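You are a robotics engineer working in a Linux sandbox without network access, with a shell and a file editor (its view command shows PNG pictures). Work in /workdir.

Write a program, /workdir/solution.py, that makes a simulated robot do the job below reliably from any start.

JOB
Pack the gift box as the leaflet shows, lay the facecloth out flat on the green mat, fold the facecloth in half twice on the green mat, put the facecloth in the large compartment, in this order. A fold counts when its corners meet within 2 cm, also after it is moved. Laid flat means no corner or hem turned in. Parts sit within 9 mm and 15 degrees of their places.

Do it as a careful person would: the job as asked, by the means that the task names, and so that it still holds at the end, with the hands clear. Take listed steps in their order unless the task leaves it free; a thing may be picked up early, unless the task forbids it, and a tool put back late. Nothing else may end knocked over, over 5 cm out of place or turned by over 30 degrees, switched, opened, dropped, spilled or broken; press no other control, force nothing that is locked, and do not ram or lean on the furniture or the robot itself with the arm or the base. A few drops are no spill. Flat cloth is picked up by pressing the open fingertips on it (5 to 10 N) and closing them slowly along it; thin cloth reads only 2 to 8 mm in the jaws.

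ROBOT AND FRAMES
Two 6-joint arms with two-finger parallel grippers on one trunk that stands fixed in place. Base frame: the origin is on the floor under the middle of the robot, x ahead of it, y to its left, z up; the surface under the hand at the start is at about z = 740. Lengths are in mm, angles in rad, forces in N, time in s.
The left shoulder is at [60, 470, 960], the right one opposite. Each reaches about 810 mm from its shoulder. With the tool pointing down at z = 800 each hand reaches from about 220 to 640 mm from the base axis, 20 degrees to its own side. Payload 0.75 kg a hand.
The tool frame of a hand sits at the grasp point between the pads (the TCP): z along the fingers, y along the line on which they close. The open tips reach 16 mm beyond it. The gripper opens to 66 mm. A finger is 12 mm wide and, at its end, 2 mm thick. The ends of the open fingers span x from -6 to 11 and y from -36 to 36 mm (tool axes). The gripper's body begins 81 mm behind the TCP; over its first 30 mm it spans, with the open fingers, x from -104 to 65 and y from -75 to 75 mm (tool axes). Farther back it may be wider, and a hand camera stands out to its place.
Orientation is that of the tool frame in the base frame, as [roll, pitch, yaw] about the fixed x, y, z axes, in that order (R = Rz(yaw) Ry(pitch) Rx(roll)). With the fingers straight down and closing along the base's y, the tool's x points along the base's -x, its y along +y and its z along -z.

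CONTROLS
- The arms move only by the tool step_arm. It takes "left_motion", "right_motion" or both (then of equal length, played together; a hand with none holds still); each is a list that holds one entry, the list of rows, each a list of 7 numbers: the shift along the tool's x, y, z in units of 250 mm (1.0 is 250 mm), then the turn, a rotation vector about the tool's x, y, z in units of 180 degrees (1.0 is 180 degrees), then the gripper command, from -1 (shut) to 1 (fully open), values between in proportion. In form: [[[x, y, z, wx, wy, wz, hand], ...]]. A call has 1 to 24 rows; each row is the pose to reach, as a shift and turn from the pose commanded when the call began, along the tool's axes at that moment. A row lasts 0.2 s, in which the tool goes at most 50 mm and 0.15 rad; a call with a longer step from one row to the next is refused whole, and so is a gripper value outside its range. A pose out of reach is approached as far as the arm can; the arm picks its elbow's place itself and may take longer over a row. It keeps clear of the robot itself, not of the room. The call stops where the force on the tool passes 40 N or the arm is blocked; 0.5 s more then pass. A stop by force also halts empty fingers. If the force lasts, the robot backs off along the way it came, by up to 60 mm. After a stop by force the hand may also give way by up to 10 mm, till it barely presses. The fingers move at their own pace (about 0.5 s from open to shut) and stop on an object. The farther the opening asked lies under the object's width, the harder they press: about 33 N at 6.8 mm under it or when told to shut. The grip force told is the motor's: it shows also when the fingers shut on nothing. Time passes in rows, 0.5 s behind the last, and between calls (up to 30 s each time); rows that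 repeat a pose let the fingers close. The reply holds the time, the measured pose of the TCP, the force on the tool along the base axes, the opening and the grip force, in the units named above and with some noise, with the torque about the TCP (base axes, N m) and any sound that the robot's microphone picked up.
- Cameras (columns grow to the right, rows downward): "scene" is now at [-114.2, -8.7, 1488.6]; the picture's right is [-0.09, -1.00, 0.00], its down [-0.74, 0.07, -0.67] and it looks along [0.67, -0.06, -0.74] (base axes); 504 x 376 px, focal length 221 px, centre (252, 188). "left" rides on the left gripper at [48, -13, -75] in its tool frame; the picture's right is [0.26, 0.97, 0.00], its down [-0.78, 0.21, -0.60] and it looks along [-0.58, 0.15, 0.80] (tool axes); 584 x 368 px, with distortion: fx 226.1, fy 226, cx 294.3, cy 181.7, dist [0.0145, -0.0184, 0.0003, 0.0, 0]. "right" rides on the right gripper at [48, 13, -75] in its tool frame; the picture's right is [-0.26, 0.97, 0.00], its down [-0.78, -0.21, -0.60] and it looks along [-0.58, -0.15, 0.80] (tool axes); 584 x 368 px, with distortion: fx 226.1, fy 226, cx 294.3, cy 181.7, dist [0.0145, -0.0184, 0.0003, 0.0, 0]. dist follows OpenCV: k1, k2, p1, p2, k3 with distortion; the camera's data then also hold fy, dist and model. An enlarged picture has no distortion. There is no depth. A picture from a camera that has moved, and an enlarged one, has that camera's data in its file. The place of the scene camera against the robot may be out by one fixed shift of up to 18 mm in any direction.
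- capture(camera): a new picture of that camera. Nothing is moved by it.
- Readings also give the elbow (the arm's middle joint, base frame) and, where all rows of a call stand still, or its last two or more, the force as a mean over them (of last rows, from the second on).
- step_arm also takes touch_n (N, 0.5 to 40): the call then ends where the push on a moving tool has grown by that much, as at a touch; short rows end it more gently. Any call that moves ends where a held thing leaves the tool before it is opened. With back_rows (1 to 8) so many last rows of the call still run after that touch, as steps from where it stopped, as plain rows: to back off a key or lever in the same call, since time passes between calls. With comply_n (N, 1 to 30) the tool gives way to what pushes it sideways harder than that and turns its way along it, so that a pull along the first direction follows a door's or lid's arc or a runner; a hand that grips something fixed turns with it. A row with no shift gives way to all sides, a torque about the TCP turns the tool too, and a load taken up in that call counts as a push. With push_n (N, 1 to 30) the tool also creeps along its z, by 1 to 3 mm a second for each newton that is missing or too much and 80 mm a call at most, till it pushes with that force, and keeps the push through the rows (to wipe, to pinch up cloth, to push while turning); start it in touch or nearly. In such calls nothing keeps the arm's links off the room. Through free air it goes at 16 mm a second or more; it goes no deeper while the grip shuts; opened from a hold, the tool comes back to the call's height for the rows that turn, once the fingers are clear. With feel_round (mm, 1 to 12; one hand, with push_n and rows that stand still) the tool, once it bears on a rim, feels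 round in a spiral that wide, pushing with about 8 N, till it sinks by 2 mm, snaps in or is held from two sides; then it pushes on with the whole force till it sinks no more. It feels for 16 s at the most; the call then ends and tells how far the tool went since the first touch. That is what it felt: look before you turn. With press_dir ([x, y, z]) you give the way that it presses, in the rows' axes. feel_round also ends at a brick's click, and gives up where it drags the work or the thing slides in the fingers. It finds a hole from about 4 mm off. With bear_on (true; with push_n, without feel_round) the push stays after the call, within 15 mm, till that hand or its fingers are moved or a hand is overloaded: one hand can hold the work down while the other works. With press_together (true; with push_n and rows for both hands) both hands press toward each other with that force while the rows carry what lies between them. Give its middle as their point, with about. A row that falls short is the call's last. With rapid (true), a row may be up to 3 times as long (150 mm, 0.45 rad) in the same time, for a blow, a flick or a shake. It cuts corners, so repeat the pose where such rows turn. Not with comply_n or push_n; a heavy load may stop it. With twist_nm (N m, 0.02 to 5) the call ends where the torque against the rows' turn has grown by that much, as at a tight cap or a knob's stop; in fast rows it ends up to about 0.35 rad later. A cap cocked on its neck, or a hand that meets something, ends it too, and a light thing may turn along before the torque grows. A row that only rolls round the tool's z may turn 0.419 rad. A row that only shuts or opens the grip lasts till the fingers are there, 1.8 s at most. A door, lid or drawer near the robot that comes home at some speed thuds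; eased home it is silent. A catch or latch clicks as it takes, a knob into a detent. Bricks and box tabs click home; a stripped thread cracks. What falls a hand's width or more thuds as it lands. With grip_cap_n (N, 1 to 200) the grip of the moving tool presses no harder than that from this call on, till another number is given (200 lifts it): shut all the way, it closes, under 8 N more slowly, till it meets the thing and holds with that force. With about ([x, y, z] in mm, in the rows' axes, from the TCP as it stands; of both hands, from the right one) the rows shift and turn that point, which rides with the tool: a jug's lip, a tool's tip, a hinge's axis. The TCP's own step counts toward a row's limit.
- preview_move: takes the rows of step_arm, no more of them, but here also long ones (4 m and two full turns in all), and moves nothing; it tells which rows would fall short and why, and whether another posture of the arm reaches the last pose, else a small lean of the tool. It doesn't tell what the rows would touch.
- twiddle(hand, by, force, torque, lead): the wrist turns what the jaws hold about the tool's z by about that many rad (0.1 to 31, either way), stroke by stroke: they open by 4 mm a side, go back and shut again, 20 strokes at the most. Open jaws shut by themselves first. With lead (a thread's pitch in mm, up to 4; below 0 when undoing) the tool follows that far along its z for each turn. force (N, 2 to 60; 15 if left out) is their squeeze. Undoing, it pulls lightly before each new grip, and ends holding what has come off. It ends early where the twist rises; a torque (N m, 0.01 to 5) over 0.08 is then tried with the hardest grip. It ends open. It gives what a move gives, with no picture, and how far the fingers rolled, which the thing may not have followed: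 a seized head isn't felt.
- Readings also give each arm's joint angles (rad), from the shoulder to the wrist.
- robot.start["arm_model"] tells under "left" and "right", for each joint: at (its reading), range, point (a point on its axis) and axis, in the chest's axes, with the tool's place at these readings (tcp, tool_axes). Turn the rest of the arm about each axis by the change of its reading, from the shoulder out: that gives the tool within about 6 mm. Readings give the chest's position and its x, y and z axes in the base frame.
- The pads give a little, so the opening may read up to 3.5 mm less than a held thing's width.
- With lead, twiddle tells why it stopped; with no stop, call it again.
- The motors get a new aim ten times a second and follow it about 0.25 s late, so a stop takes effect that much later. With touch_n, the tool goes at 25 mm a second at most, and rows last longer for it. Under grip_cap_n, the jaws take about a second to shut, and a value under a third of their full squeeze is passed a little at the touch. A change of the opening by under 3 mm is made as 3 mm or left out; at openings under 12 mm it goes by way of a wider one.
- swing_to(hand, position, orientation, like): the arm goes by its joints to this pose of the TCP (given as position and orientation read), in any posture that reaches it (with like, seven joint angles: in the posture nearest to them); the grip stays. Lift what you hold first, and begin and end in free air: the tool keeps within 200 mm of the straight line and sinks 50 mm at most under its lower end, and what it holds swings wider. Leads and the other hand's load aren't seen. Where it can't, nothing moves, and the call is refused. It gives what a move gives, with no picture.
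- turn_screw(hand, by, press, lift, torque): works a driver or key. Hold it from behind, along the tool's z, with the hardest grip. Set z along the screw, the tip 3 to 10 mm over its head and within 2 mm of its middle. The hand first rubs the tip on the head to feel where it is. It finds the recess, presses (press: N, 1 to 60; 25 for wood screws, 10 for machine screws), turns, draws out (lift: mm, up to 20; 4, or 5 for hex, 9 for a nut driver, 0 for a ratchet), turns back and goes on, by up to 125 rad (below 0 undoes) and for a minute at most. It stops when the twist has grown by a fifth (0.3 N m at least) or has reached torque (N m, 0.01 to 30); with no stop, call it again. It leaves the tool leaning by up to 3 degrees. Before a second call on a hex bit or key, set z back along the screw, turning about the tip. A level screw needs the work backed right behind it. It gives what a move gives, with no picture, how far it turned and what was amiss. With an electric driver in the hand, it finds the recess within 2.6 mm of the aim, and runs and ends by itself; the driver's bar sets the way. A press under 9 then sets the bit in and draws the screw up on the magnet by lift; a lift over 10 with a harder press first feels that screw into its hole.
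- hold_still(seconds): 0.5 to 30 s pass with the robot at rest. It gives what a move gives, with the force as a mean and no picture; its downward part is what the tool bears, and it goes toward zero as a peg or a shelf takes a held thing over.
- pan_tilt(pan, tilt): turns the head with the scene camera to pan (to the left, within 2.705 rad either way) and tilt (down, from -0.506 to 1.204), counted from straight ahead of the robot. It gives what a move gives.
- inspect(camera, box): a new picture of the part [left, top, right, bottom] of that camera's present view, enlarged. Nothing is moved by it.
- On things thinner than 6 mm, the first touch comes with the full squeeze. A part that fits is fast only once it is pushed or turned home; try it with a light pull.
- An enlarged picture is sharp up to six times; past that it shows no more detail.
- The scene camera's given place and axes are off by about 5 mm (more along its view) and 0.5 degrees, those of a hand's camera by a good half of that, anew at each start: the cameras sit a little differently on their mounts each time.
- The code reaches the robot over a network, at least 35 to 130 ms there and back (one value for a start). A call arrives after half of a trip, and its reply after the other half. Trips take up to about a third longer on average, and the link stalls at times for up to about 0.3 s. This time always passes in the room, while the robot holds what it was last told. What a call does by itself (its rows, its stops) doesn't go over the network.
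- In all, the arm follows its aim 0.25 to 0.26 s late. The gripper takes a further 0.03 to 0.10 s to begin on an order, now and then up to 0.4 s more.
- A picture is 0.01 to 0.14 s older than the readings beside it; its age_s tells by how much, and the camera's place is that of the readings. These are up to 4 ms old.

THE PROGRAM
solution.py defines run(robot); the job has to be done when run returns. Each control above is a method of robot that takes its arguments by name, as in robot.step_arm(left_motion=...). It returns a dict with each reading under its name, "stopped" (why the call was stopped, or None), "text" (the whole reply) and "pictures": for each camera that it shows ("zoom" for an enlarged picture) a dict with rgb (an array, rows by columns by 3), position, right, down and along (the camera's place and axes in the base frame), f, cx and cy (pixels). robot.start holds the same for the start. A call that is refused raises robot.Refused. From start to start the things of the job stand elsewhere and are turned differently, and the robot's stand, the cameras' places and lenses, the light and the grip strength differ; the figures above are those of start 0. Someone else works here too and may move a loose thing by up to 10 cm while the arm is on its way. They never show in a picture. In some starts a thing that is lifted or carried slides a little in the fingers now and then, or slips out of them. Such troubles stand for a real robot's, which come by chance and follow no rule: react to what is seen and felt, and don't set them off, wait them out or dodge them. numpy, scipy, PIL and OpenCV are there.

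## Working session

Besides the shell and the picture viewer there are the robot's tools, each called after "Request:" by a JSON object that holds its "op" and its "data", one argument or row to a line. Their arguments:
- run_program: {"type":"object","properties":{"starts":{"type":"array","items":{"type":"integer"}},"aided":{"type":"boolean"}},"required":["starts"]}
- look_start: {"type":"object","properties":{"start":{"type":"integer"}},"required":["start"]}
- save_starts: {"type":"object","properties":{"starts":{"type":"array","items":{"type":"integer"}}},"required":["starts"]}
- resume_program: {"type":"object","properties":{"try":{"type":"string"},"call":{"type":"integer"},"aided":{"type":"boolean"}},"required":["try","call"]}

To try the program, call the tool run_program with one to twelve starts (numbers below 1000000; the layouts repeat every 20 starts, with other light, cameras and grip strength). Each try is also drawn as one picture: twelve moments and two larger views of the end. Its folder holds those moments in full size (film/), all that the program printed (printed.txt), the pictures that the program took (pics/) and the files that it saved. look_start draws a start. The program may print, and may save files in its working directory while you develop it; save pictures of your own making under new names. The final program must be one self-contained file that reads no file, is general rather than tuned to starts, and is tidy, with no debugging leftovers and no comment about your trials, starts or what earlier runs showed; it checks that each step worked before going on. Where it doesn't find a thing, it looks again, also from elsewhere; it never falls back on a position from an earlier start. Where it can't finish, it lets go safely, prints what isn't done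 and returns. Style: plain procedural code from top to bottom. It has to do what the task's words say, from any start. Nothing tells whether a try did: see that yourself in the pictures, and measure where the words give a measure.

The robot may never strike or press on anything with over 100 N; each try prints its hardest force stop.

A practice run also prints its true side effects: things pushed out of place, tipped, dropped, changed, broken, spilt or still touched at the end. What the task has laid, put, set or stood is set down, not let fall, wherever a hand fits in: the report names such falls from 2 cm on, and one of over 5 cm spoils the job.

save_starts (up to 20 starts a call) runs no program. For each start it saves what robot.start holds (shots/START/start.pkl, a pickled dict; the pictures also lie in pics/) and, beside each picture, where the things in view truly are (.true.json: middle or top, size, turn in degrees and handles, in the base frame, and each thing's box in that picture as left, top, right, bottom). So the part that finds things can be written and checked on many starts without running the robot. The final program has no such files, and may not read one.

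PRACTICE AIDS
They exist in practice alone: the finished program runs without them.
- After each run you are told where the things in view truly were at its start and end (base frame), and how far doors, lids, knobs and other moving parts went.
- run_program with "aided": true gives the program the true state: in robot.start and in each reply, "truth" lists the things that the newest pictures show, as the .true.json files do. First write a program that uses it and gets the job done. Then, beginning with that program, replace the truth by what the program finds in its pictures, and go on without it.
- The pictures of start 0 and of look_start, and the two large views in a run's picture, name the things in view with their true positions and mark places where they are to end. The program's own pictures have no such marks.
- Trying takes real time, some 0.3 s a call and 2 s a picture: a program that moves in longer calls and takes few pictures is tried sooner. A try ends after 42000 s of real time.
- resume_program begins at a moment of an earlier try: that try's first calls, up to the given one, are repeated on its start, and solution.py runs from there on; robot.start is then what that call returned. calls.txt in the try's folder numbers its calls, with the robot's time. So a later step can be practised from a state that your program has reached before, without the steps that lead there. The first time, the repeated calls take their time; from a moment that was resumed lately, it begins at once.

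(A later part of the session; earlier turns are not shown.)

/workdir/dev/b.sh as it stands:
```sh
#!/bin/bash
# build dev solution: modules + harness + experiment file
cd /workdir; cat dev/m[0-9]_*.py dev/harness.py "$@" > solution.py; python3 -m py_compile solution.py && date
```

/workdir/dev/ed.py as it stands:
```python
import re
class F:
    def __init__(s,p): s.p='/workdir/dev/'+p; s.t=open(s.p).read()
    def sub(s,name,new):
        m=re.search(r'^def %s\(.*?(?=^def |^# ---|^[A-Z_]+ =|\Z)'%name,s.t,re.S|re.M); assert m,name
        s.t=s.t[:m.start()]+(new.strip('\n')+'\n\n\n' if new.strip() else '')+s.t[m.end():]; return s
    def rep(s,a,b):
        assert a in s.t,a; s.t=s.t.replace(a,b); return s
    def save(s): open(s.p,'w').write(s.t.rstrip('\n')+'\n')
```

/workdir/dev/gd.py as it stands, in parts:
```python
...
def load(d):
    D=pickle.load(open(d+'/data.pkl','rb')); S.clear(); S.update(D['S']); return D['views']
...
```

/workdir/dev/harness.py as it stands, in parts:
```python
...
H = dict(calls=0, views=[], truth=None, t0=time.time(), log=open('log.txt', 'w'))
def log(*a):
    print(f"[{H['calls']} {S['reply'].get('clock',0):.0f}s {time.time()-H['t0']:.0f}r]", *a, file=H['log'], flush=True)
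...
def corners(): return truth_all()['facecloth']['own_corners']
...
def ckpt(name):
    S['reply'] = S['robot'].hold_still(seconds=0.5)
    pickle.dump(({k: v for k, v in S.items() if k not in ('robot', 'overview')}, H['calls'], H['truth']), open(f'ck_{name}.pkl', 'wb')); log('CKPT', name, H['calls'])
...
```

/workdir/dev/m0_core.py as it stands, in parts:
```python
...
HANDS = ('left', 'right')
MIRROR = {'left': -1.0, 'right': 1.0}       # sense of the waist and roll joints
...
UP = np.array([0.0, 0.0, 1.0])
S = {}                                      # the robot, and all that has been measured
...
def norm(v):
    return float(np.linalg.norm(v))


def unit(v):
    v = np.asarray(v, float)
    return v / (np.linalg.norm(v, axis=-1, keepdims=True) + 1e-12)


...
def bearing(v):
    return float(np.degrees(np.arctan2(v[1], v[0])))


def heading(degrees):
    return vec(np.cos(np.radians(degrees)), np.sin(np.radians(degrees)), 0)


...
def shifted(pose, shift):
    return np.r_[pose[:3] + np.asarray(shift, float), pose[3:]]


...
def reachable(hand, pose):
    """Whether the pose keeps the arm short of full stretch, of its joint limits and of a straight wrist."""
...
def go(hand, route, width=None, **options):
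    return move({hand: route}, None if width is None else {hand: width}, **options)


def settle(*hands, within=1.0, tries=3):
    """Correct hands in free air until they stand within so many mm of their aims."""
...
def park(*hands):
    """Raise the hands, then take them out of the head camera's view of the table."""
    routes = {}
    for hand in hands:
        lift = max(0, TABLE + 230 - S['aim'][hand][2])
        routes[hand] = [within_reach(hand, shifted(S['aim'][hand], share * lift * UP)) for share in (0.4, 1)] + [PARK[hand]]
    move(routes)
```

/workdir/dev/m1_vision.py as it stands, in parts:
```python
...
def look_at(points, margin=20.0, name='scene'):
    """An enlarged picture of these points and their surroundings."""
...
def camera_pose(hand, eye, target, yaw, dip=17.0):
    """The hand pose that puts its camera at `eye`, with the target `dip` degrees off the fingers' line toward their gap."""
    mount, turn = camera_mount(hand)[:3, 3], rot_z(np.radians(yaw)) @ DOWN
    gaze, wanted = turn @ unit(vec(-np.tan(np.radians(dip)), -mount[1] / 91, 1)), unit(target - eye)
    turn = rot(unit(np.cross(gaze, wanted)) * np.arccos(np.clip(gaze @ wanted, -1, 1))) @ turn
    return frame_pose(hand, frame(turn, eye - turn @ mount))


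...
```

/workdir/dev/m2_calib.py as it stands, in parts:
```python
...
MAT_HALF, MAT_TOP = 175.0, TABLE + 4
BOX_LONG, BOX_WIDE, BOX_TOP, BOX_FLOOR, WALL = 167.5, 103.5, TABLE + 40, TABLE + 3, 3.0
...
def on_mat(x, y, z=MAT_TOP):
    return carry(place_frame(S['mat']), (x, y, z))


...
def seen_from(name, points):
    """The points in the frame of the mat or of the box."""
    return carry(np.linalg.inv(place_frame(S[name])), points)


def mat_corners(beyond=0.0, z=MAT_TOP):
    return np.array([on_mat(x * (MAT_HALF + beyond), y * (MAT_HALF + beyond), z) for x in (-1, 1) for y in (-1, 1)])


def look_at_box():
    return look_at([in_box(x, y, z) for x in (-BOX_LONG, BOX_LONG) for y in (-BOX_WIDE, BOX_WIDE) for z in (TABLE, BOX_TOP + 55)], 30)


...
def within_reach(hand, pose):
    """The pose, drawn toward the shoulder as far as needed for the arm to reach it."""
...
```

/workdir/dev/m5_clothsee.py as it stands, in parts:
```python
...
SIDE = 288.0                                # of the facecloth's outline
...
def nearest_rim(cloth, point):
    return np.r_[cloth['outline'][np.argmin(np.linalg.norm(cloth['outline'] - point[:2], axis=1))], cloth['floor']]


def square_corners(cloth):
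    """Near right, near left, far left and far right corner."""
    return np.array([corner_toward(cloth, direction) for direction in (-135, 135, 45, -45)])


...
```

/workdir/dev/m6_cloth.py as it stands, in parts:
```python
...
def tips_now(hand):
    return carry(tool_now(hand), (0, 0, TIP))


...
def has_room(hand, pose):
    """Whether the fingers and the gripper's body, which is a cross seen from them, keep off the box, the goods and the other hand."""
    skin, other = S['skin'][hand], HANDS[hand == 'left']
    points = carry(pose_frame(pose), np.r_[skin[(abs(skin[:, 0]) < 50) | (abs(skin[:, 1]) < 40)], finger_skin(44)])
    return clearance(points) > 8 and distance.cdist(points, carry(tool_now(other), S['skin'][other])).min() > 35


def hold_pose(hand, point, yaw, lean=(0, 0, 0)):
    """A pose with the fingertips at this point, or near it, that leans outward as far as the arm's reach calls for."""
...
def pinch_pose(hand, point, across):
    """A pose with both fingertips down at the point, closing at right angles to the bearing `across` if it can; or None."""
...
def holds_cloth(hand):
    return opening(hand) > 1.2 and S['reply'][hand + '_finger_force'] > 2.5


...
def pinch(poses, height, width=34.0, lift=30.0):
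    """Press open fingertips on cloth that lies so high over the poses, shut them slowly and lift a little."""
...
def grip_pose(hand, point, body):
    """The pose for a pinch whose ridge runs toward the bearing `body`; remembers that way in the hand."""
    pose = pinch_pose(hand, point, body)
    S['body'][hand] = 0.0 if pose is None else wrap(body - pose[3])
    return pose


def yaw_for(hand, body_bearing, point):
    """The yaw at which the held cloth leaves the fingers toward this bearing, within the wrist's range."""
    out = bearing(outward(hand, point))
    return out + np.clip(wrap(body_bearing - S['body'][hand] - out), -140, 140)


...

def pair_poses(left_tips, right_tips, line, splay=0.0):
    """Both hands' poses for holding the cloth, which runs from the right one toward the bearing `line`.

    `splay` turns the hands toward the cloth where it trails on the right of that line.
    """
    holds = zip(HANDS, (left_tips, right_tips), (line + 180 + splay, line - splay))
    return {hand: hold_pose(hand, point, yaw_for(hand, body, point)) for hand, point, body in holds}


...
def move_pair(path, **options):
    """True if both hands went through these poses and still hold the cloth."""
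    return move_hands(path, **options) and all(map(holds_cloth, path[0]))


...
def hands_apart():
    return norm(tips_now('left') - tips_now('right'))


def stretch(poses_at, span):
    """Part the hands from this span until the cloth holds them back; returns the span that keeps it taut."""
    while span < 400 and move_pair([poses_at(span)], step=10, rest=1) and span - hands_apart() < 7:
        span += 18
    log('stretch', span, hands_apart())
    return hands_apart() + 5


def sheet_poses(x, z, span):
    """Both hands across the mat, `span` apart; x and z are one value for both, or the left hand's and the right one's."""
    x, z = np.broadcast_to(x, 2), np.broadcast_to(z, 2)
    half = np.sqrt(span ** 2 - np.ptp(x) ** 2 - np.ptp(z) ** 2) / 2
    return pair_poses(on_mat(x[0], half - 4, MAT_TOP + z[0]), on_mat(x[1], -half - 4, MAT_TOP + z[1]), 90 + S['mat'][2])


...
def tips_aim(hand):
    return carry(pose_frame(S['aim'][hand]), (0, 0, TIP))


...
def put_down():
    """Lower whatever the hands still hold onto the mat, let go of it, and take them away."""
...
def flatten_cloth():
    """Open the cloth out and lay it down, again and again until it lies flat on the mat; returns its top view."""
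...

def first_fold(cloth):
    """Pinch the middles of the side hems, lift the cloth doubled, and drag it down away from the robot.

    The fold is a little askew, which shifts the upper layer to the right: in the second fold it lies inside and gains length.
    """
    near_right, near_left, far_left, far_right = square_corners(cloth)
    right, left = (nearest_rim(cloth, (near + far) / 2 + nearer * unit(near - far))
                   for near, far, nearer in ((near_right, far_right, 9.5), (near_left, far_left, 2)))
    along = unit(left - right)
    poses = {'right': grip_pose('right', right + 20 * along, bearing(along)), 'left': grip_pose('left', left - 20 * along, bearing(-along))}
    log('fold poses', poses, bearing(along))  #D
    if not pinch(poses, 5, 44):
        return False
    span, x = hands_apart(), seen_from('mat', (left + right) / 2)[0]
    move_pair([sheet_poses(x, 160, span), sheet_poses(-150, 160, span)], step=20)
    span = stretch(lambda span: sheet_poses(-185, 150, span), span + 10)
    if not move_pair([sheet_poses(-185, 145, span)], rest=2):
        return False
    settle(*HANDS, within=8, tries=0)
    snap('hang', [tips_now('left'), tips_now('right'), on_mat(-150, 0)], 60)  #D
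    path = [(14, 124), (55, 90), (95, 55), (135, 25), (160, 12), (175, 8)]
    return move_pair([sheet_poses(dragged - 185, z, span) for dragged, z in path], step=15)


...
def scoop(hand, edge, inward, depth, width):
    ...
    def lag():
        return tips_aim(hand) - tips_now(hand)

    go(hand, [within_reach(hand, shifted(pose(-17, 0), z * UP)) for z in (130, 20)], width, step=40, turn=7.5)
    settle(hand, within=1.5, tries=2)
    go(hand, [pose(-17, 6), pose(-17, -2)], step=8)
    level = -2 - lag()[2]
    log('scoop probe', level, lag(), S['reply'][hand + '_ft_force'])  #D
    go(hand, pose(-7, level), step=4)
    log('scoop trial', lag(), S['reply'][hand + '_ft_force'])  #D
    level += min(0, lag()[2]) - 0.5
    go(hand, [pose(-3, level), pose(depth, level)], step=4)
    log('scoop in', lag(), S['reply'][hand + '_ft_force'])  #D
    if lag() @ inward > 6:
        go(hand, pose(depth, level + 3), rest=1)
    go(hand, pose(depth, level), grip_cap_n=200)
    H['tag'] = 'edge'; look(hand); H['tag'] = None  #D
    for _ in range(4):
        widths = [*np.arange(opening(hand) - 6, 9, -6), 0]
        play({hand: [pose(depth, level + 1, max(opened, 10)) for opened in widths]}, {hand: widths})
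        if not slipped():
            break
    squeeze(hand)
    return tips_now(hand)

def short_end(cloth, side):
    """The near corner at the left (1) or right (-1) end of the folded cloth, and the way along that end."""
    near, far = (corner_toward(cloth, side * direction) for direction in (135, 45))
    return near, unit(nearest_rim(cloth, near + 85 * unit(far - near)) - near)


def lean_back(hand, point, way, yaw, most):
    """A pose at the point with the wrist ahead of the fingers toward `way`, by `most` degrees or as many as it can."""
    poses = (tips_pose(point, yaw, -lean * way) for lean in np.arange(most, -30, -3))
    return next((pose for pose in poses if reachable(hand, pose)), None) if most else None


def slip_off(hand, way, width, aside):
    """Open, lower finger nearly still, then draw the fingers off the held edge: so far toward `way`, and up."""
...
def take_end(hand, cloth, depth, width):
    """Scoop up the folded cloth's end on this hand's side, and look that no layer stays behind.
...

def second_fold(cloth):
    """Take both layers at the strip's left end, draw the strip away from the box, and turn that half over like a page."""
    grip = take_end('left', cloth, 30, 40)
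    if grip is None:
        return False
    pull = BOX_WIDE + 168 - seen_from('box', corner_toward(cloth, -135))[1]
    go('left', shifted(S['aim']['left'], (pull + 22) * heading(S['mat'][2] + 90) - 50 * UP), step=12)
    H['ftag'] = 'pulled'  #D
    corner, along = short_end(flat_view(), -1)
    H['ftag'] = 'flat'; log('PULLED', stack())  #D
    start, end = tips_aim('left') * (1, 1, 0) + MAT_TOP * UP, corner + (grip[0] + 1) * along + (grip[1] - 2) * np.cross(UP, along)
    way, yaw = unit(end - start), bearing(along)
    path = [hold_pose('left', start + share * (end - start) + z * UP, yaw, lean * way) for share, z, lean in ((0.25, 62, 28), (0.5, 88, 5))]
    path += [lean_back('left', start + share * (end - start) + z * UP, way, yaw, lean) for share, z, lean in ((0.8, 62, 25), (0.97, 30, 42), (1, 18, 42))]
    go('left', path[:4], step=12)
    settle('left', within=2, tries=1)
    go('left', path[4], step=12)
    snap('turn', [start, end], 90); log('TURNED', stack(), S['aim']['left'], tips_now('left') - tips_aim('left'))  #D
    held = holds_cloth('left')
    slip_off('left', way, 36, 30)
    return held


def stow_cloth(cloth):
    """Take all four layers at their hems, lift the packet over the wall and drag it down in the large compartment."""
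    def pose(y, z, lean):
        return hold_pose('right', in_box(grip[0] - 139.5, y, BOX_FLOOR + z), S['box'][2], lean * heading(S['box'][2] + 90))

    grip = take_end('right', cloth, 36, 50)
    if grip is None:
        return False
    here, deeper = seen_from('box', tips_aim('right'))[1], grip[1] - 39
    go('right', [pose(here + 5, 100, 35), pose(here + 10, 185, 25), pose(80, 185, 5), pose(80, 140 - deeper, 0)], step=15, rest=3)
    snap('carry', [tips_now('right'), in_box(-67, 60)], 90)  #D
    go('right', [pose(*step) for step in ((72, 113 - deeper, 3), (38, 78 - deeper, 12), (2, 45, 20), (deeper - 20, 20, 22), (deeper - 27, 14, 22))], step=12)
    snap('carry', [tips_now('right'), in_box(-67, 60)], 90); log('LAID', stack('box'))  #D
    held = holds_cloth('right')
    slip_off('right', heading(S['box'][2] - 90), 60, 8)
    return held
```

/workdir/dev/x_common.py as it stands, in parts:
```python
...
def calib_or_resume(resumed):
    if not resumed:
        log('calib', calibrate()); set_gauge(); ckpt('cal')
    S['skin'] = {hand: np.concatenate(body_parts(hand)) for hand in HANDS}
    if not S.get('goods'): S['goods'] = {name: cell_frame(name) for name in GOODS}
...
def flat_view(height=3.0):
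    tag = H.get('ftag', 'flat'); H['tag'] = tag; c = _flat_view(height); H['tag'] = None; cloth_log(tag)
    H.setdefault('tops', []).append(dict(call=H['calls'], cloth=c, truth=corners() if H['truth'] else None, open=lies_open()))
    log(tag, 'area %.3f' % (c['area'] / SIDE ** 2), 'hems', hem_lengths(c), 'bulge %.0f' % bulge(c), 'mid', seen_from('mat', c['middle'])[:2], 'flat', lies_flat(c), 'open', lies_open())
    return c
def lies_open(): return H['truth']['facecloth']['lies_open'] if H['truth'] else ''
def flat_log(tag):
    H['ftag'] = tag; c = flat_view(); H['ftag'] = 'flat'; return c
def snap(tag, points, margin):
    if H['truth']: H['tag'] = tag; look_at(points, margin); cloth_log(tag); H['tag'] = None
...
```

View /workdir/v/a.png

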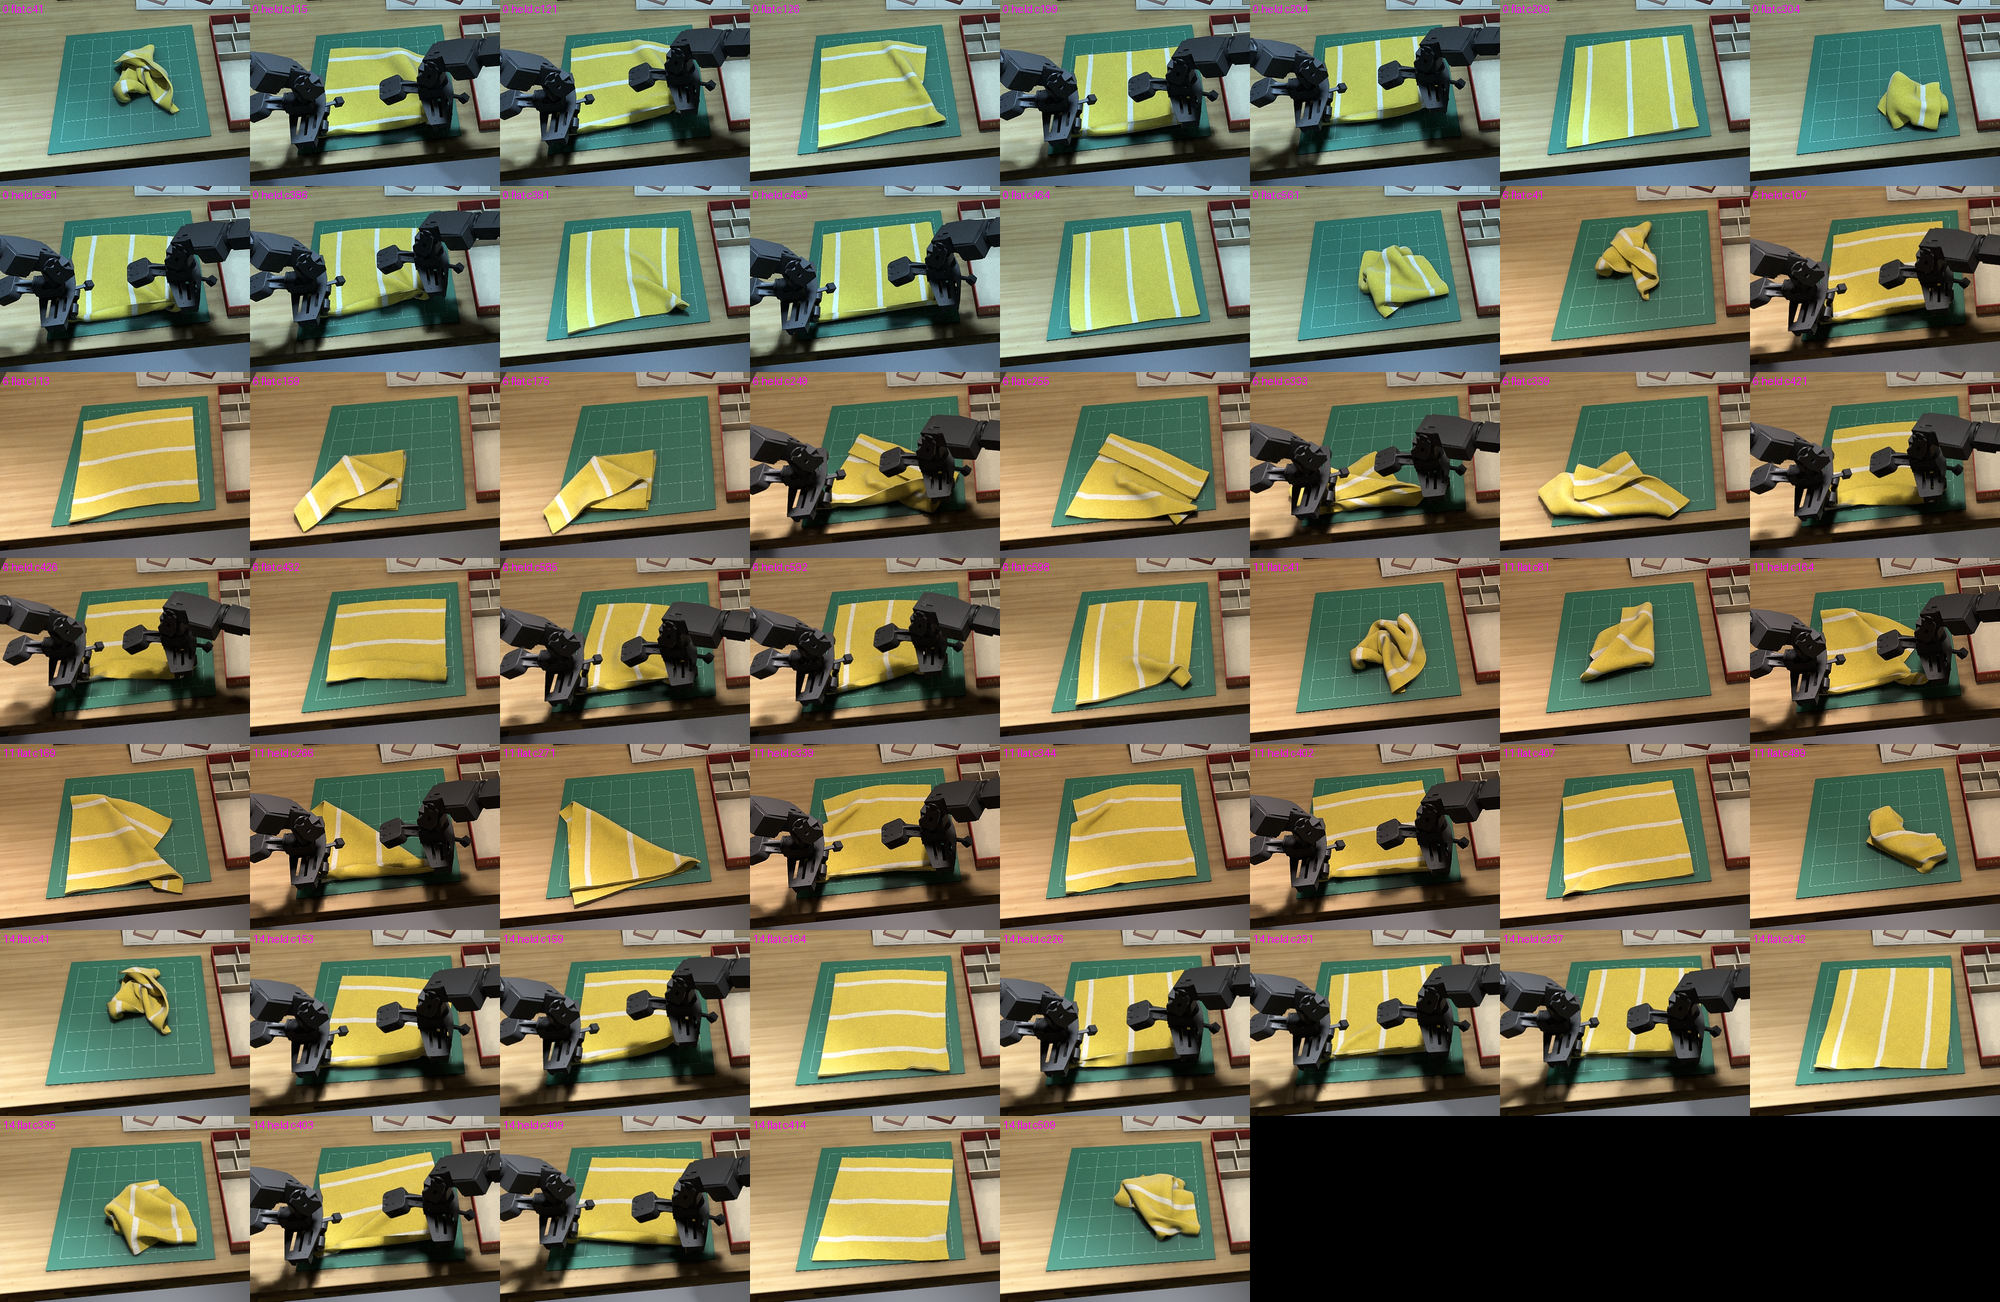

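```bash
cd /workdir; cat > dev/t34.py <<'E'
import re,glob,sys
rows=[]
for d in [d for r in sys.argv[1].split(',') for d in sorted(glob.glob(f'/workdir/runs/{r}_start*'))]:
    g=None; st=[]; pin=[]; short=''; dist=''
    for l in open(d+'/log.txt'):
        if m:=re.search(r'\] grab ([\d.]+)',l): g=float(m.group(1)); st=[]; pin=[]; short=''
        if m:=re.search(r"take_lowest_corner -> True.*'right': \([\d.]+, [\d.]+, (\[.*?\])",l): dist=min(eval(m.group(1)))
        if m:=re.search(r'\] stretch \S+ ([\d.]+)',l): st.append(round(float(m.group(1))))
        if m:=re.search(r'\] pinch \d+ \[\(([\d.]+)',l): pin.append(float(m.group(1)))
        if (m:=re.search(r'LAY 0 .*short (\[.*\])',l)): short=m.group(1)
        if (m:=re.search(r'\] flat area.*open ([\d.]+)',l)) and g is not None:
            rows.append((g,dist,st,pin,short,m.group(1),d.split('/')[-1])); g=None
for r in sorted(rows,key=lambda r:r[0]): print(*r)
E
python3 dev/t34.py 035,036,041
```

```text
0.4 36 [] [8.5]  0.38 036_start9
2.2 20 [398, 264] [7.8, 3.3]  0.81 035_start9
2.2 19 [387, 227] [4.1, 0.0, 0.0, 22.6, 0.0, 0.0, 23.3, 4.1]  0.86 035_start9
2.2 39 [392, 245] [12.0, 4.2] [ 53.3 139.3] 0.51 036_start4
2.2 36 [398, 241] [0.0, 4.4, 4.8] [ 8.7 34.2] 0.94 036_start9
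2.3 52 [391, 243] [6.7, 2.9] [ 19.9 144.9] 0.49 036_start12
2.4 26 [382, 257, 255] [3.9, 4.5, 6.9] [ 35.3 -15.5] 0.99 041_start14
2.4 39 [381, 220] [0.0, 4.6] [ 3.1 29.2] 0.87 041_start6
2.5 24 [390, 247] [4.0, 4.0]  0.96 035_start18
2.5 33 [380, 226] [4.7]  0.83 035_start18
2.5 30 [386, 255] [4.3, 9.0]  0.97 035_start5
2.6 34 [379, 251] [0.0, 4.6, 4.6]  1.0 035_start2
2.6 31 [383, 246] [4.6]  0.86 035_start2
2.6 20 [391, 281] [2.2]  0.89 035_start9
2.6 11 [395, 254] [4.3, 6.4] [-11.2 -20.4] 0.87 036_start12
2.6 30 [377] [0.0, 0.0, 0.0]  0.51 036_start9
2.7 28 [379, 244] [0.0, 11.3, 0.7, 4.7]  0.54 035_start18
2.7 26 [383, 249] [7.1, 4.2] [67.8 15.4] 0.99 036_start4
2.7 26 [360, 247] [8.7, 4.2] [12.9 40.6] 0.9 041_start0
2.7 23 [393, 282, 260] [3.3, 4.5, 4.2] [ 1.6 -4.8] 1.0 041_start0
2.7 24 [310] [8.0]  0.3 041_start11
2.7 28 [379, 249] [0.0, 7.2, 2.7] [ 53.9 139.2] 0.5 041_start11
2.7 21 [392, 242, 262] [4.9, 4.6, 8.7] [ 8.4 -8. ] 0.98 041_start11
2.7 27 [392, 237, 259] [3.9, 4.8, 4.8, 6.0] [18.4  4.9] 0.99 041_start14
2.7 21 [385, 241, 260] [4.3, 4.3, 8.1] [  2.1 -10.5] 0.98 041_start6
2.7 17 [310, 248] [7.0, 5.7] [ 51.3 139.6] 0.6 041_start6
2.7 15 [389, 233] [0.0, 0.0, 7.0, 3.8] [127. 127.] 0.42 041_start6
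2.8 25 [382, 276] [2.5, 0.0, 4.7]  0.99 035_start5
2.8 21 [387, 243] [0.0, 4.7]  0.98 035_start5
2.9 25 [394, 241] [4.2, 4.5]  1.0 035_start2
2.9 22 [392, 253] [0.0, 4.3, 0.0, 4.3] [19.4 27.2] 0.98 036_start18
3.0 22 [380, 245] [0.7, 8.1, 4.1]  1.0 035_start9
3.0 37 [391, 240, 261] [0.0, 4.2, 4.2, 12.3, 8.1] [32.7 34.5] 1.0 041_start0
3.0 16 [371, 242] [0.0, 0.0, 4.2, 8.4] [  3.3 117.1] 0.66 041_start11
3.0 30 [386, 223] [0.0, 0.0, 4.1, 0.0, 4.6] [36.8 28.8] 0.82 041_start6
3.1 28 [390, 245] [4.7, 3.6]  0.98 035_start18
3.4 14 [385, 255] [3.4, 2.7] [10.   3.8] 0.93 041_start11
3.9 19 [383, 250] [0.0, 4.2, 0.0, 8.7] [ 5.8 38.2] 0.87 041_start0
4.0 15 [391, 251] [4.3, 7.4]  0.97 035_start5
4.1 20 [391, 252] [4.5, 0.0, 5.0] [ 6.4 19.4] 0.96 036_start18
4.2 33 [378, 234] [4.2, 7.5] [ 6.  31.4] 0.96 041_start14
4.3 28 [388, 243] [3.8, 0.0, 0.0, 6.1]  0.86 035_start2
```

```bash
cd /workdir; rm -f v/a.png; cat > dev/t35.py <<'E'
import sys,glob,pickle,re,numpy as np
from PIL import Image, ImageDraw
ims=[]
for d in [d for r in sys.argv[1].split(',') for d in sorted(glob.glob(f'/workdir/runs/{r}_start*'))]:
    for v in pickle.load(open(d+'/data.pkl','rb'))['views']:
        if v['tag']=='edge' and v['view']['name']==sys.argv[2]:
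            a=(v['view']['rgb']/255.)**0.55*255
            box=(230,60,430,270) if sys.argv[2]=='left' else (150,60,350,270)
            i=Image.fromarray(a.astype(np.uint8)).crop(box).resize((400,420),Image.BICUBIC); ImageDraw.Draw(i).text((3,3),f"{d.split('start')[1]} c{v['call']}",fill=(255,0,255)); ims.append(i)
c=min(len(ims),int(sys.argv[3]) if len(sys.argv)>3 else 3); W=Image.new('RGB',(400*c,420*-(-len(ims)//c)))
for k,i in enumerate(ims): W.paste(i,(k%c*400,k//c*420))
W.save('/workdir/v/a.png')
E
python3 dev/t35.py 041 left
```

```text
(no output)
```

View /workdir/v/a.png

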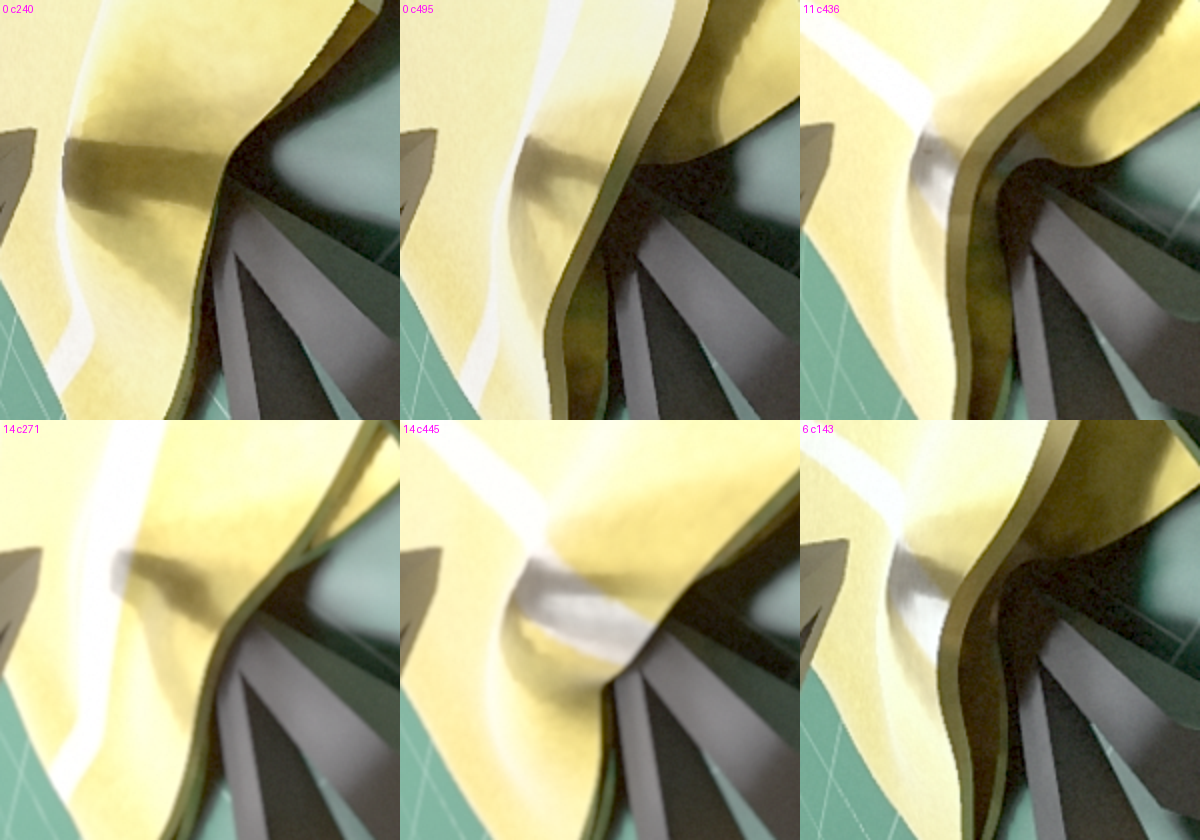

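```bash
cd /workdir/dev; cp m6_cloth.py m6_cloth.041.bak; cat > /tmp/e.py <<'E'
from ed import F
f=F('m6_cloth.py')
f.sub('pair_poses','''def pair_poses(left_tips, right_tips, line, splay=0.0, twist=0.0):
    """Both hands' poses for holding the cloth, which runs from the right one toward the bearing `line`.

    `splay` turns the hands toward the cloth where it trails on the right of that line; `twist` leans them opposite ways about it.
    """
    holds = zip(HANDS, (left_tips, right_tips), (line + 180 + splay, line - splay))
    return {hand: hold_pose(hand, point, yaw_for(hand, body, point), twist * MIRROR[hand] * heading(line + 90)) for hand, point, body in holds}
''')
f.rep("def sheet_poses(x, z, span):","def sheet_poses(x, z, span, twist=0.0):")
f.rep("MAT_TOP + z[1]), 90 + S['mat'][2])","MAT_TOP + z[1]), 90 + S['mat'][2], twist=twist)")
f.sub('first_fold','''def first_fold(cloth):
    """Pinch the middles of the side hems, lift the cloth doubled, and drag it down away from the robot."""
    near_right, near_left, far_left, far_right = square_corners(cloth)
    right, left = (nearest_rim(cloth, (near + far) / 2 + unit(near - far)) for near, far in ((near_right, far_right), (near_left, far_left)))
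    along = unit(left - right)
    poses = {'right': grip_pose('right', right + 20 * along, bearing(along)), 'left': grip_pose('left', left - 20 * along, bearing(-along))}
    log('fold poses', poses, bearing(along))  #D
    if not pinch(poses, 5, 44):
        return False
    twist = H.get('twist', 0)  #D
    span, x = hands_apart(), seen_from('mat', (left + right) / 2)[0]
    move_pair([sheet_poses(x, 160, span), sheet_poses(-150, 165, span, twist)], step=20)
    span = stretch(lambda span: sheet_poses(-185, 160, span, twist), span + 10)
    if not move_pair([sheet_poses(-185, 145, span, twist)], rest=2):
        return False
    settle(*HANDS, within=8, tries=0)
    snap('hang', [tips_now('left'), tips_now('right'), on_mat(-150, 0)], 60)  #D
    path = [(14, 124, 1), (55, 90, 1), (95, 55, 0.6), (135, 25, 0.2), (160, 12, 0), (175, 8, 0)]
    return move_pair([sheet_poses(dragged - 185, z, span, share * twist) for dragged, z, share in path], step=15)
''')
f.rep("go(hand, [pose(-3, level), pose(depth, level)], step=4)","go(hand, [pose(-3, level), pose(6, level), pose(20, level + 1.5), pose(depth, level + 2)], step=4)")
f.rep("""    if lag() @ inward > 6:
        go(hand, pose(depth, level + 3), rest=1)
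    go(hand, pose(depth, level), grip_cap_n=200)
""","""    go(hand, pose(depth, level + 1), grip_cap_n=200)
""")
f.sub('second_fold','''def second_fold(cloth):
    """Take both layers at the strip's left end, draw the strip away from the box, and turn that half over like a page."""
    grip = take_end('left', cloth, H.get('depth', 40), 40)
    if grip is None:
        return False
    corner, along = short_end(cloth, -1)
    away, start = heading(S['mat'][2] + 90), tips_aim('left') * (1, 1, 0) + MAT_TOP * UP
    go('left', hold_pose('left', start + 50 * UP, S['aim']['left'][3], -10 * away), step=12)
    for _ in range(3):
        pull = BOX_WIDE + 178 - seen_from('box', corner)[1]
        if pull < 6:
            break
        start += (pull + 4) * away
        go('left', hold_pose('left', start + 50 * UP, S['aim']['left'][3], -10 * away), step=12)
        H['ftag'] = 'pulled'  #D
        corner, along = short_end(flat_view(), -1)
        H['ftag'] = 'flat'; log('PULLED', stack())  #D
    end = corner + (grip[0] + 1) * along + (grip[1] - 2) * np.cross(UP, along)
    way, yaw = unit(end - start), bearing(along)
    path = [hold_pose('left', start + share * (end - start) + z * UP, yaw, lean * way) for share, z, lean in ((0.22, 72, 10), (0.5, 88, 5))]
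    path += [lean_back('left', start + share * (end - start) + z * UP, way, yaw, lean) for share, z, lean in ((0.8, 62, 25), (0.97, 30, 42), (1, 18, 42))]
    go('left', path[:4], step=12)
    settle('left', within=2, tries=1)
    go('left', path[4], step=12)
    snap('turn', [start, end], 90); log('TURNED', stack(), S['aim']['left'], tips_now('left') - tips_aim('left'))  #D
    held = holds_cloth('left')
    slip_off('left', way, 36, 30)
    return held


def stroke(spot, shift, height):
    """The shut right hand draws the top layer along, pressing the packet down to this height."""
    pose = pinch_pose('right', spot + height * UP, bearing(shift) + 90)
    if pose is None:
        return
    go('right', [within_reach('right', shifted(pose, z * UP)) for z in (110, 25)], 0, step=40, turn=7.5)
    settle('right', within=1.5, tries=2)
    go('right', [pose, shifted(pose, shift)], step=4, rest=1)
    log('stroke', height, shift, 'lag', tips_aim('right') - tips_now('right'), S['reply']['right_ft_force'])  #D
    go('right', [within_reach('right', shifted(pose, shift + z * UP)) for z in (25, 110)], step=12)
    S['width']['right'] = 66.0
    park('right')
''')
f.save()
E
PYTHONPATH=. python3 /tmp/e.py; cat > x18.py <<'E'
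def stack(frame='mat'):
    c = seen_from(frame, corners()) - (0, 0, MAT_TOP); return c[np.lexsort((c[:, 2], c[:, 1] > c[:, 1].mean() + 60))].round().astype(int).tolist()
def spread():
    c = corners(); return '3d %.0f xy %.0f' % tuple(max(norm((a - b)[:k]) for a in c for b in c) for k in (3, 2))
def steps():
    c = np.array(stack('box')); return spread() + ' ' + str((c[1:] - c[0] * (1, 1, 0)).tolist()) + ' at ' + str(c[0].tolist())
def peek(tag, points=None):
    H['tag'] = tag; look_at(mat_corners() if points is None else points, 30); H['tag'] = None
def hem_view(cloth):
    H['tag'] = 'hem'; q = square_corners(cloth); look_at([q[0], q[1], q[0] + (40, 0, 0), q[1] + (40, 0, 0)], 15); H['tag'] = None
def fold1_text():
    r0, r1, l0, l1 = np.array(stack(), float)
    return 'a %.0f b %.0f sR %.0f sL %.0f' % (r0[0] - r1[0], l0[0] - l1[0], r0[1] - r1[1], l0[1] - l1[1])
def close_views(tag, point, yaw):
    peek(tag + 'H', [point + (-20, -20, 0), point + (40, 40, 0)])
    for turn, slant in ((90, 0), (90, 28), (45, 35)):
        out = heading(yaw + turn)
        for reach, spin in itertools.product((210, 250, 300), (0, -30, 30, -60, 60)):
            pose = camera_pose('right', point + reach * (np.cos(np.radians(slant)) * UP - np.sin(np.radians(slant)) * out), point, yaw + 60 + spin)
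            if reachable('right', pose) and has_room('right', pose):
                go('right', [within_reach('right', shifted(pose, 50 * UP)), pose], 66, rest=2, step=40); H['tag'] = tag; look_at([point], 70, 'right'); H['tag'] = None
                break
    park('right')
def try_strokes(tag, floor, yaw):
    for height in H['heights']:
        c = corners(); c = c[np.argsort(c[:, 2])]
        shift = (c[:3].mean(axis=0) - c[3]) * (1, 1, 0)
        if norm(shift) < 7: break
        stroke(c[3] * (1, 1, 0) + floor * UP + 34 * heading(yaw + 45), shift, height)
        peek(tag + 'S', [c[0] + (-20, -20, 0), c[0] + (40, 40, 0)]); log('STROKED', tag, height, steps())
def back_end(cloth, resumed, k=''):
    if 'fold' not in resumed:
        ok = first_fold(cloth); put_down(); cloth = flat_log('fold1'); log('STACK1', ok, 'twist', H.get('twist'), fold1_text(), stack()); hem_view(cloth); ckpt('fold1%s' % k)
        if not ok or not 0.5 < cloth['area'] / SIDE ** 2 < 0.58: return 'f1'
    if 'fold2' not in resumed:
        ok = second_fold(cloth); put_down(); cloth = flat_log('fold2'); log('STACK2', ok, steps())
        if not ok or cloth['area'] / SIDE ** 2 > 0.33: return 'f2'
        close_views('packet', short_end(cloth, -1)[0] + (12, 12, 12), S['mat'][2]); ckpt('fold2%s' % k)
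    ok = stow_cloth(cloth); put_down(); H['tag'] = 'stowed'; look_at_box(); H['tag'] = None; log('STACK3', ok, steps()); before = spread()
    close_views('boxed', corners().mean(axis=0) + (10, 10, 0), S['box'][2]); ckpt('boxed%s' % k)
    try_strokes('box', BOX_FLOOR, S['box'][2])
    return before + '>' + spread()
E
cat > x21.py <<'E'
def experiment(resumed):
    calib_or_resume(resumed); H['watch'] = True; H['limit'] = 3300; out = []; odd = int(S['mat'][0]) % 2
    try:
        for k in range(9):
            H['twist'] = (0, 30)[(k + odd) % 2]; H['heights'] = (17, 13, 10)
            cloth = flatten_cloth(); log('ACCEPT', lies_open(), stack()); ckpt('fine%d' % k); out.append(back_end(cloth, '', k))
    finally: print(out)
E
cd ..; dev/b.sh dev/x_common.py dev/x18.py dev/x21.py
```

```text
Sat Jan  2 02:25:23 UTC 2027
```

Request:
{"op": "run_program", "data": {
  "starts": [1,4,10,16],
  "aided": true
}}

```text
start 1: the program ran to its end; ended at 1190 s after 676 calls; force stops 0; side effects: none; picture: runs/042_start1/film.png
truly, at the start (base frame, mm): gift box middle [451.0, -175.0, 760.0], turned -90.0 degrees; squid can middle [551.0, -353.0, 790.0], turned -120.0 degrees; meat loaf can middle [319.0, -369.0, 790.0], turned 129.0 degrees; bean can middle [417.0, -413.0, 790.0], turned 167.0 degrees; soap pack middle [513.0, -437.0, 790.0], turned 15.0 degrees; candle pack middle [455.0, -528.0, 795.0], turned -26.0 degrees; coffee pack middle [580.0, -443.0, 791.0], turned -88.0 degrees; biscuit pack middle [372.0, -530.0, 790.0], turned 26.0 degrees; facecloth middle [493.0, 79.0, 767.0], its own corners [[404.0, 138.0, 747.0], [523.0, 97.0, 746.0], [498.0, 157.0, 763.0], [429.0, -39.0, 747.0]], 24% lying open; green mat top [456.0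, 135.0, 744.0], turned -90.0 degrees; large compartment top [384.0, -175.0, 743.0], turned -90.0 degrees; gift goods board middle [451.0, -395.0, 743.0], turned -90.0 degrees; green mat middle [456.0, 135.0, 742.0], turned -90.0 degrees
truly, at the end (base frame, mm): gift box middle [451.0, -175.0, 760.0], turned -90.0 degrees; squid can middle [551.0, -353.0, 790.0], turned -120.0 degrees; meat loaf can middle [319.0, -369.0, 790.0], turned 129.0 degrees; bean can middle [417.0, -413.0, 790.0], turned 167.0 degrees; soap pack middle [513.0, -437.0, 790.0], turned 15.0 degrees; candle pack middle [455.0, -528.0, 795.0], turned -26.0 degrees; coffee pack middle [580.0, -443.0, 791.0], turned -88.0 degrees; biscuit pack middle [372.0, -530.0, 790.0], turned 26.0 degrees; facecloth middle [431.0, 140.0, 747.0], its own corners [[280.0, 7.0, 748.0], [288.0, 278.0, 747.0], [577.0, 281.0, 747.0], [560.0, -5.0, 750.0]], 97% lying open; green mat top [456.0, 135.0, 744.0], turned -90.0 degrees; large compartment top [383.0, -175.0, 743.0], turned -90.0 degrees
['3d 215 xy 215>3d 199 xy 199']
RuntimeError: time limit

start 4: the program ran to its end; ended at 1242 s after 741 calls; force stops 0; side effects: none; picture: runs/042_start4/film.png
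truly, at the start (base frame, mm): gift box middle [451.0, -125.0, 760.0], turned -90.0 degrees; squid can middle [551.0, -303.0, 790.0], turned -120.0 degrees; meat loaf can middle [321.0, -382.0, 790.0], turned -97.0 degrees; bean can middle [451.0, -361.0, 790.0], turned -103.0 degrees; soap pack middle [364.0, -472.0, 784.0], turned -138.0 degrees; candle pack middle [472.0, -485.0, 795.0], turned -116.0 degrees; coffee pack middle [580.0, -393.0, 791.0], turned -88.0 degrees; biscuit pack middle [333.0, -298.0, 796.0], turned 78.0 degrees; facecloth middle [492.0, 129.0, 766.0], its own corners [[448.0, 185.0, 763.0], [521.0, 147.0, 746.0], [512.0, 199.0, 748.0], [418.0, 12.0, 748.0]], 23% lying open; green mat top [436.0, 188.0, 744.0], turned -90.0 degrees; large compartment top [384.0, -125.0, 743.0], turned -90.0 degrees; gift goods board middle [451.0, -345.0, 743.0], turned -90.0 degrees; green mat middle [436.0, 188.0, 742.0], turned -90.0 degrees
truly, at the end (base frame, mm): gift box middle [451.0, -125.0, 760.0], turned -90.0 degrees; squid can middle [551.0, -303.0, 790.0], turned -120.0 degrees; meat loaf can middle [321.0, -382.0, 790.0], turned -97.0 degrees; bean can middle [451.0, -361.0, 790.0], turned -103.0 degrees; soap pack middle [364.0, -472.0, 784.0], turned -138.0 degrees; candle pack middle [472.0, -485.0, 795.0], turned -116.0 degrees; coffee pack middle [580.0, -393.0, 791.0], turned -88.0 degrees; biscuit pack middle [333.0, -298.0, 796.0], turned 78.0 degrees; facecloth middle [335.0, 113.0, 767.0], its own corners [[288.0, 40.0, 762.0], [315.0, 52.0, 747.0], [329.0, 51.0, 749.0], [335.0, 72.0, 747.0]], 20% lying open; green mat top [436.0, 188.0, 744.0], turned -90.0 degrees; large compartment top [384.0, -125.0, 743.0], turned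 -90.0 degrees
['3d 24 xy 18>3d 27 xy 20', '3d 28 xy 28>3d 28 xy 28']
RuntimeError: time limit

start 10: the program ran to its end; ended at 1315 s after 733 calls; force stops 0; side effects: none; picture: runs/042_start10/film.png
truly, at the start (base frame, mm): gift box middle [467.0, -223.0, 760.0], turned -91.0 degrees; squid can middle [551.0, -403.0, 790.0], turned -120.0 degrees; meat loaf can middle [312.0, -382.0, 790.0], turned 175.0 degrees; bean can middle [451.0, -403.0, 790.0], turned -40.0 degrees; soap pack middle [494.0, -493.0, 790.0], turned -87.0 degrees; candle pack middle [460.0, -561.0, 797.0], turned -82.0 degrees; coffee pack middle [580.0, -493.0, 791.0], turned -88.0 degrees; biscuit pack middle [372.0, -491.0, 796.0], turned -179.0 degrees; facecloth middle [414.0, 87.0, 767.0], its own corners [[410.0, 158.0, 755.0], [448.0, 91.0, 746.0], [476.0, 132.0, 759.0], [290.0, 39.0, 748.0]], 22% lying open; green mat top [450.0, 83.0, 744.0], turned -91.0 degrees; large compartment top [399.0, -222.0, 743.0], turned -91.0 degrees; green mat middle [450.0, 83.0, 742.0], turned -91.0 degrees; gift goods board middle [451.0, -445.0, 743.0], turned -90.0 degrees
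truly, at the end (base frame, mm): gift box middle [467.0, -227.0, 760.0], turned -90.0 degrees; squid can middle [551.0, -403.0, 790.0], turned -120.0 degrees; meat loaf can middle [312.0, -382.0, 790.0], turned 175.0 degrees; bean can middle [451.0, -403.0, 790.0], turned -40.0 degrees; soap pack middle [494.0, -493.0, 790.0], turned -87.0 degrees; candle pack middle [460.0, -561.0, 797.0], turned -82.0 degrees; coffee pack middle [580.0, -493.0, 791.0], turned -88.0 degrees; biscuit pack middle [372.0, -491.0, 796.0], turned -179.0 degrees; facecloth middle [395.0, 16.0, 764.0], its own corners [[413.0, 14.0, 747.0], [299.0, -62.0, 747.0], [285.0, -63.0, 752.0], [402.0, 40.0, 747.0]], 24% lying open; green mat top [450.0, 83.0, 744.0], turned -91.0 degrees; large compartment top [399.0, -227.0, 743.0], turned -90.0 degrees; gift goods board middle [451.0, -445.0, 743.0], turned -90.0 degrees
['3d 24 xy 19>3d 22 xy 12', '3d 23 xy 17>3d 25 xy 16', '3d 32 xy 24>3d 30 xy 21']
RuntimeError: time limit

start 16: the program ran to its end; ended at 1261 s after 708 calls; force stops 0; side effects: none; picture: runs/042_start16/film.png
truly, at the start (base frame, mm): gift box middle [451.0, -225.0, 760.0], turned -90.0 degrees; squid can middle [551.0, -403.0, 790.0], turned -120.0 degrees; meat loaf can middle [334.0, -422.0, 790.0], turned -95.0 degrees; bean can middle [464.0, -379.0, 790.0], turned 140.0 degrees; soap pack middle [429.0, -491.0, 790.0], turned -104.0 degrees; candle pack middle [332.0, -579.0, 795.0], turned 114.0 degrees; coffee pack middle [580.0, -493.0, 791.0], turned -88.0 degrees; biscuit pack middle [488.0, -570.0, 790.0], turned 167.0 degrees; facecloth middle [441.0, 70.0, 767.0], its own corners [[419.0, 136.0, 762.0], [474.0, 85.0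, 746.0], [503.0, 119.0, 782.0], [326.0, 0.0, 748.0]], 23% lying open; green mat top [436.0, 120.0, 744.0], turned -92.0 degrees; large compartment top [384.0, -225.0, 743.0], turned -90.0 degrees; green mat middle [436.0, 120.0, 742.0], turned -92.0 degrees; gift goods board middle [451.0, -445.0, 743.0], turned -90.0 degrees
truly, at the end (base frame, mm): gift box middle [451.0, -225.0, 760.0], turned -90.0 degrees; squid can middle [551.0, -403.0, 790.0], turned -120.0 degrees; meat loaf can middle [334.0, -422.0, 790.0], turned -95.0 degrees; bean can middle [464.0, -379.0, 790.0], turned 140.0 degrees; soap pack middle [429.0, -491.0, 790.0], turned -104.0 degrees; candle pack middle [332.0, -579.0, 795.0], turned 114.0 degrees; coffee pack middle [580.0, -493.0, 791.0], turned -88.0 degrees; biscuit pack middle [488.0, -570.0, 790.0], turned 167.0 degrees; facecloth middle [349.0, 169.0, 751.0], its own corners [[520.0, 287.0, 754.0], [258.0, 262.0, 757.0], [244.0, -11.0, 764.0], [255.0, 255.0, 748.0]], 50% lying open; green mat top [437.0, 120.0, 744.0], turned -92.0 degrees; large compartment top [384.0, -225.0, 743.0], turned -90.0 degrees; gift goods board middle [451.0, -445.0, 743.0], turned -90.0 degrees
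['3d 28 xy 24>3d 23 xy 12', '3d 36 xy 25>3d 39 xy 29']
RuntimeError: time limit
```

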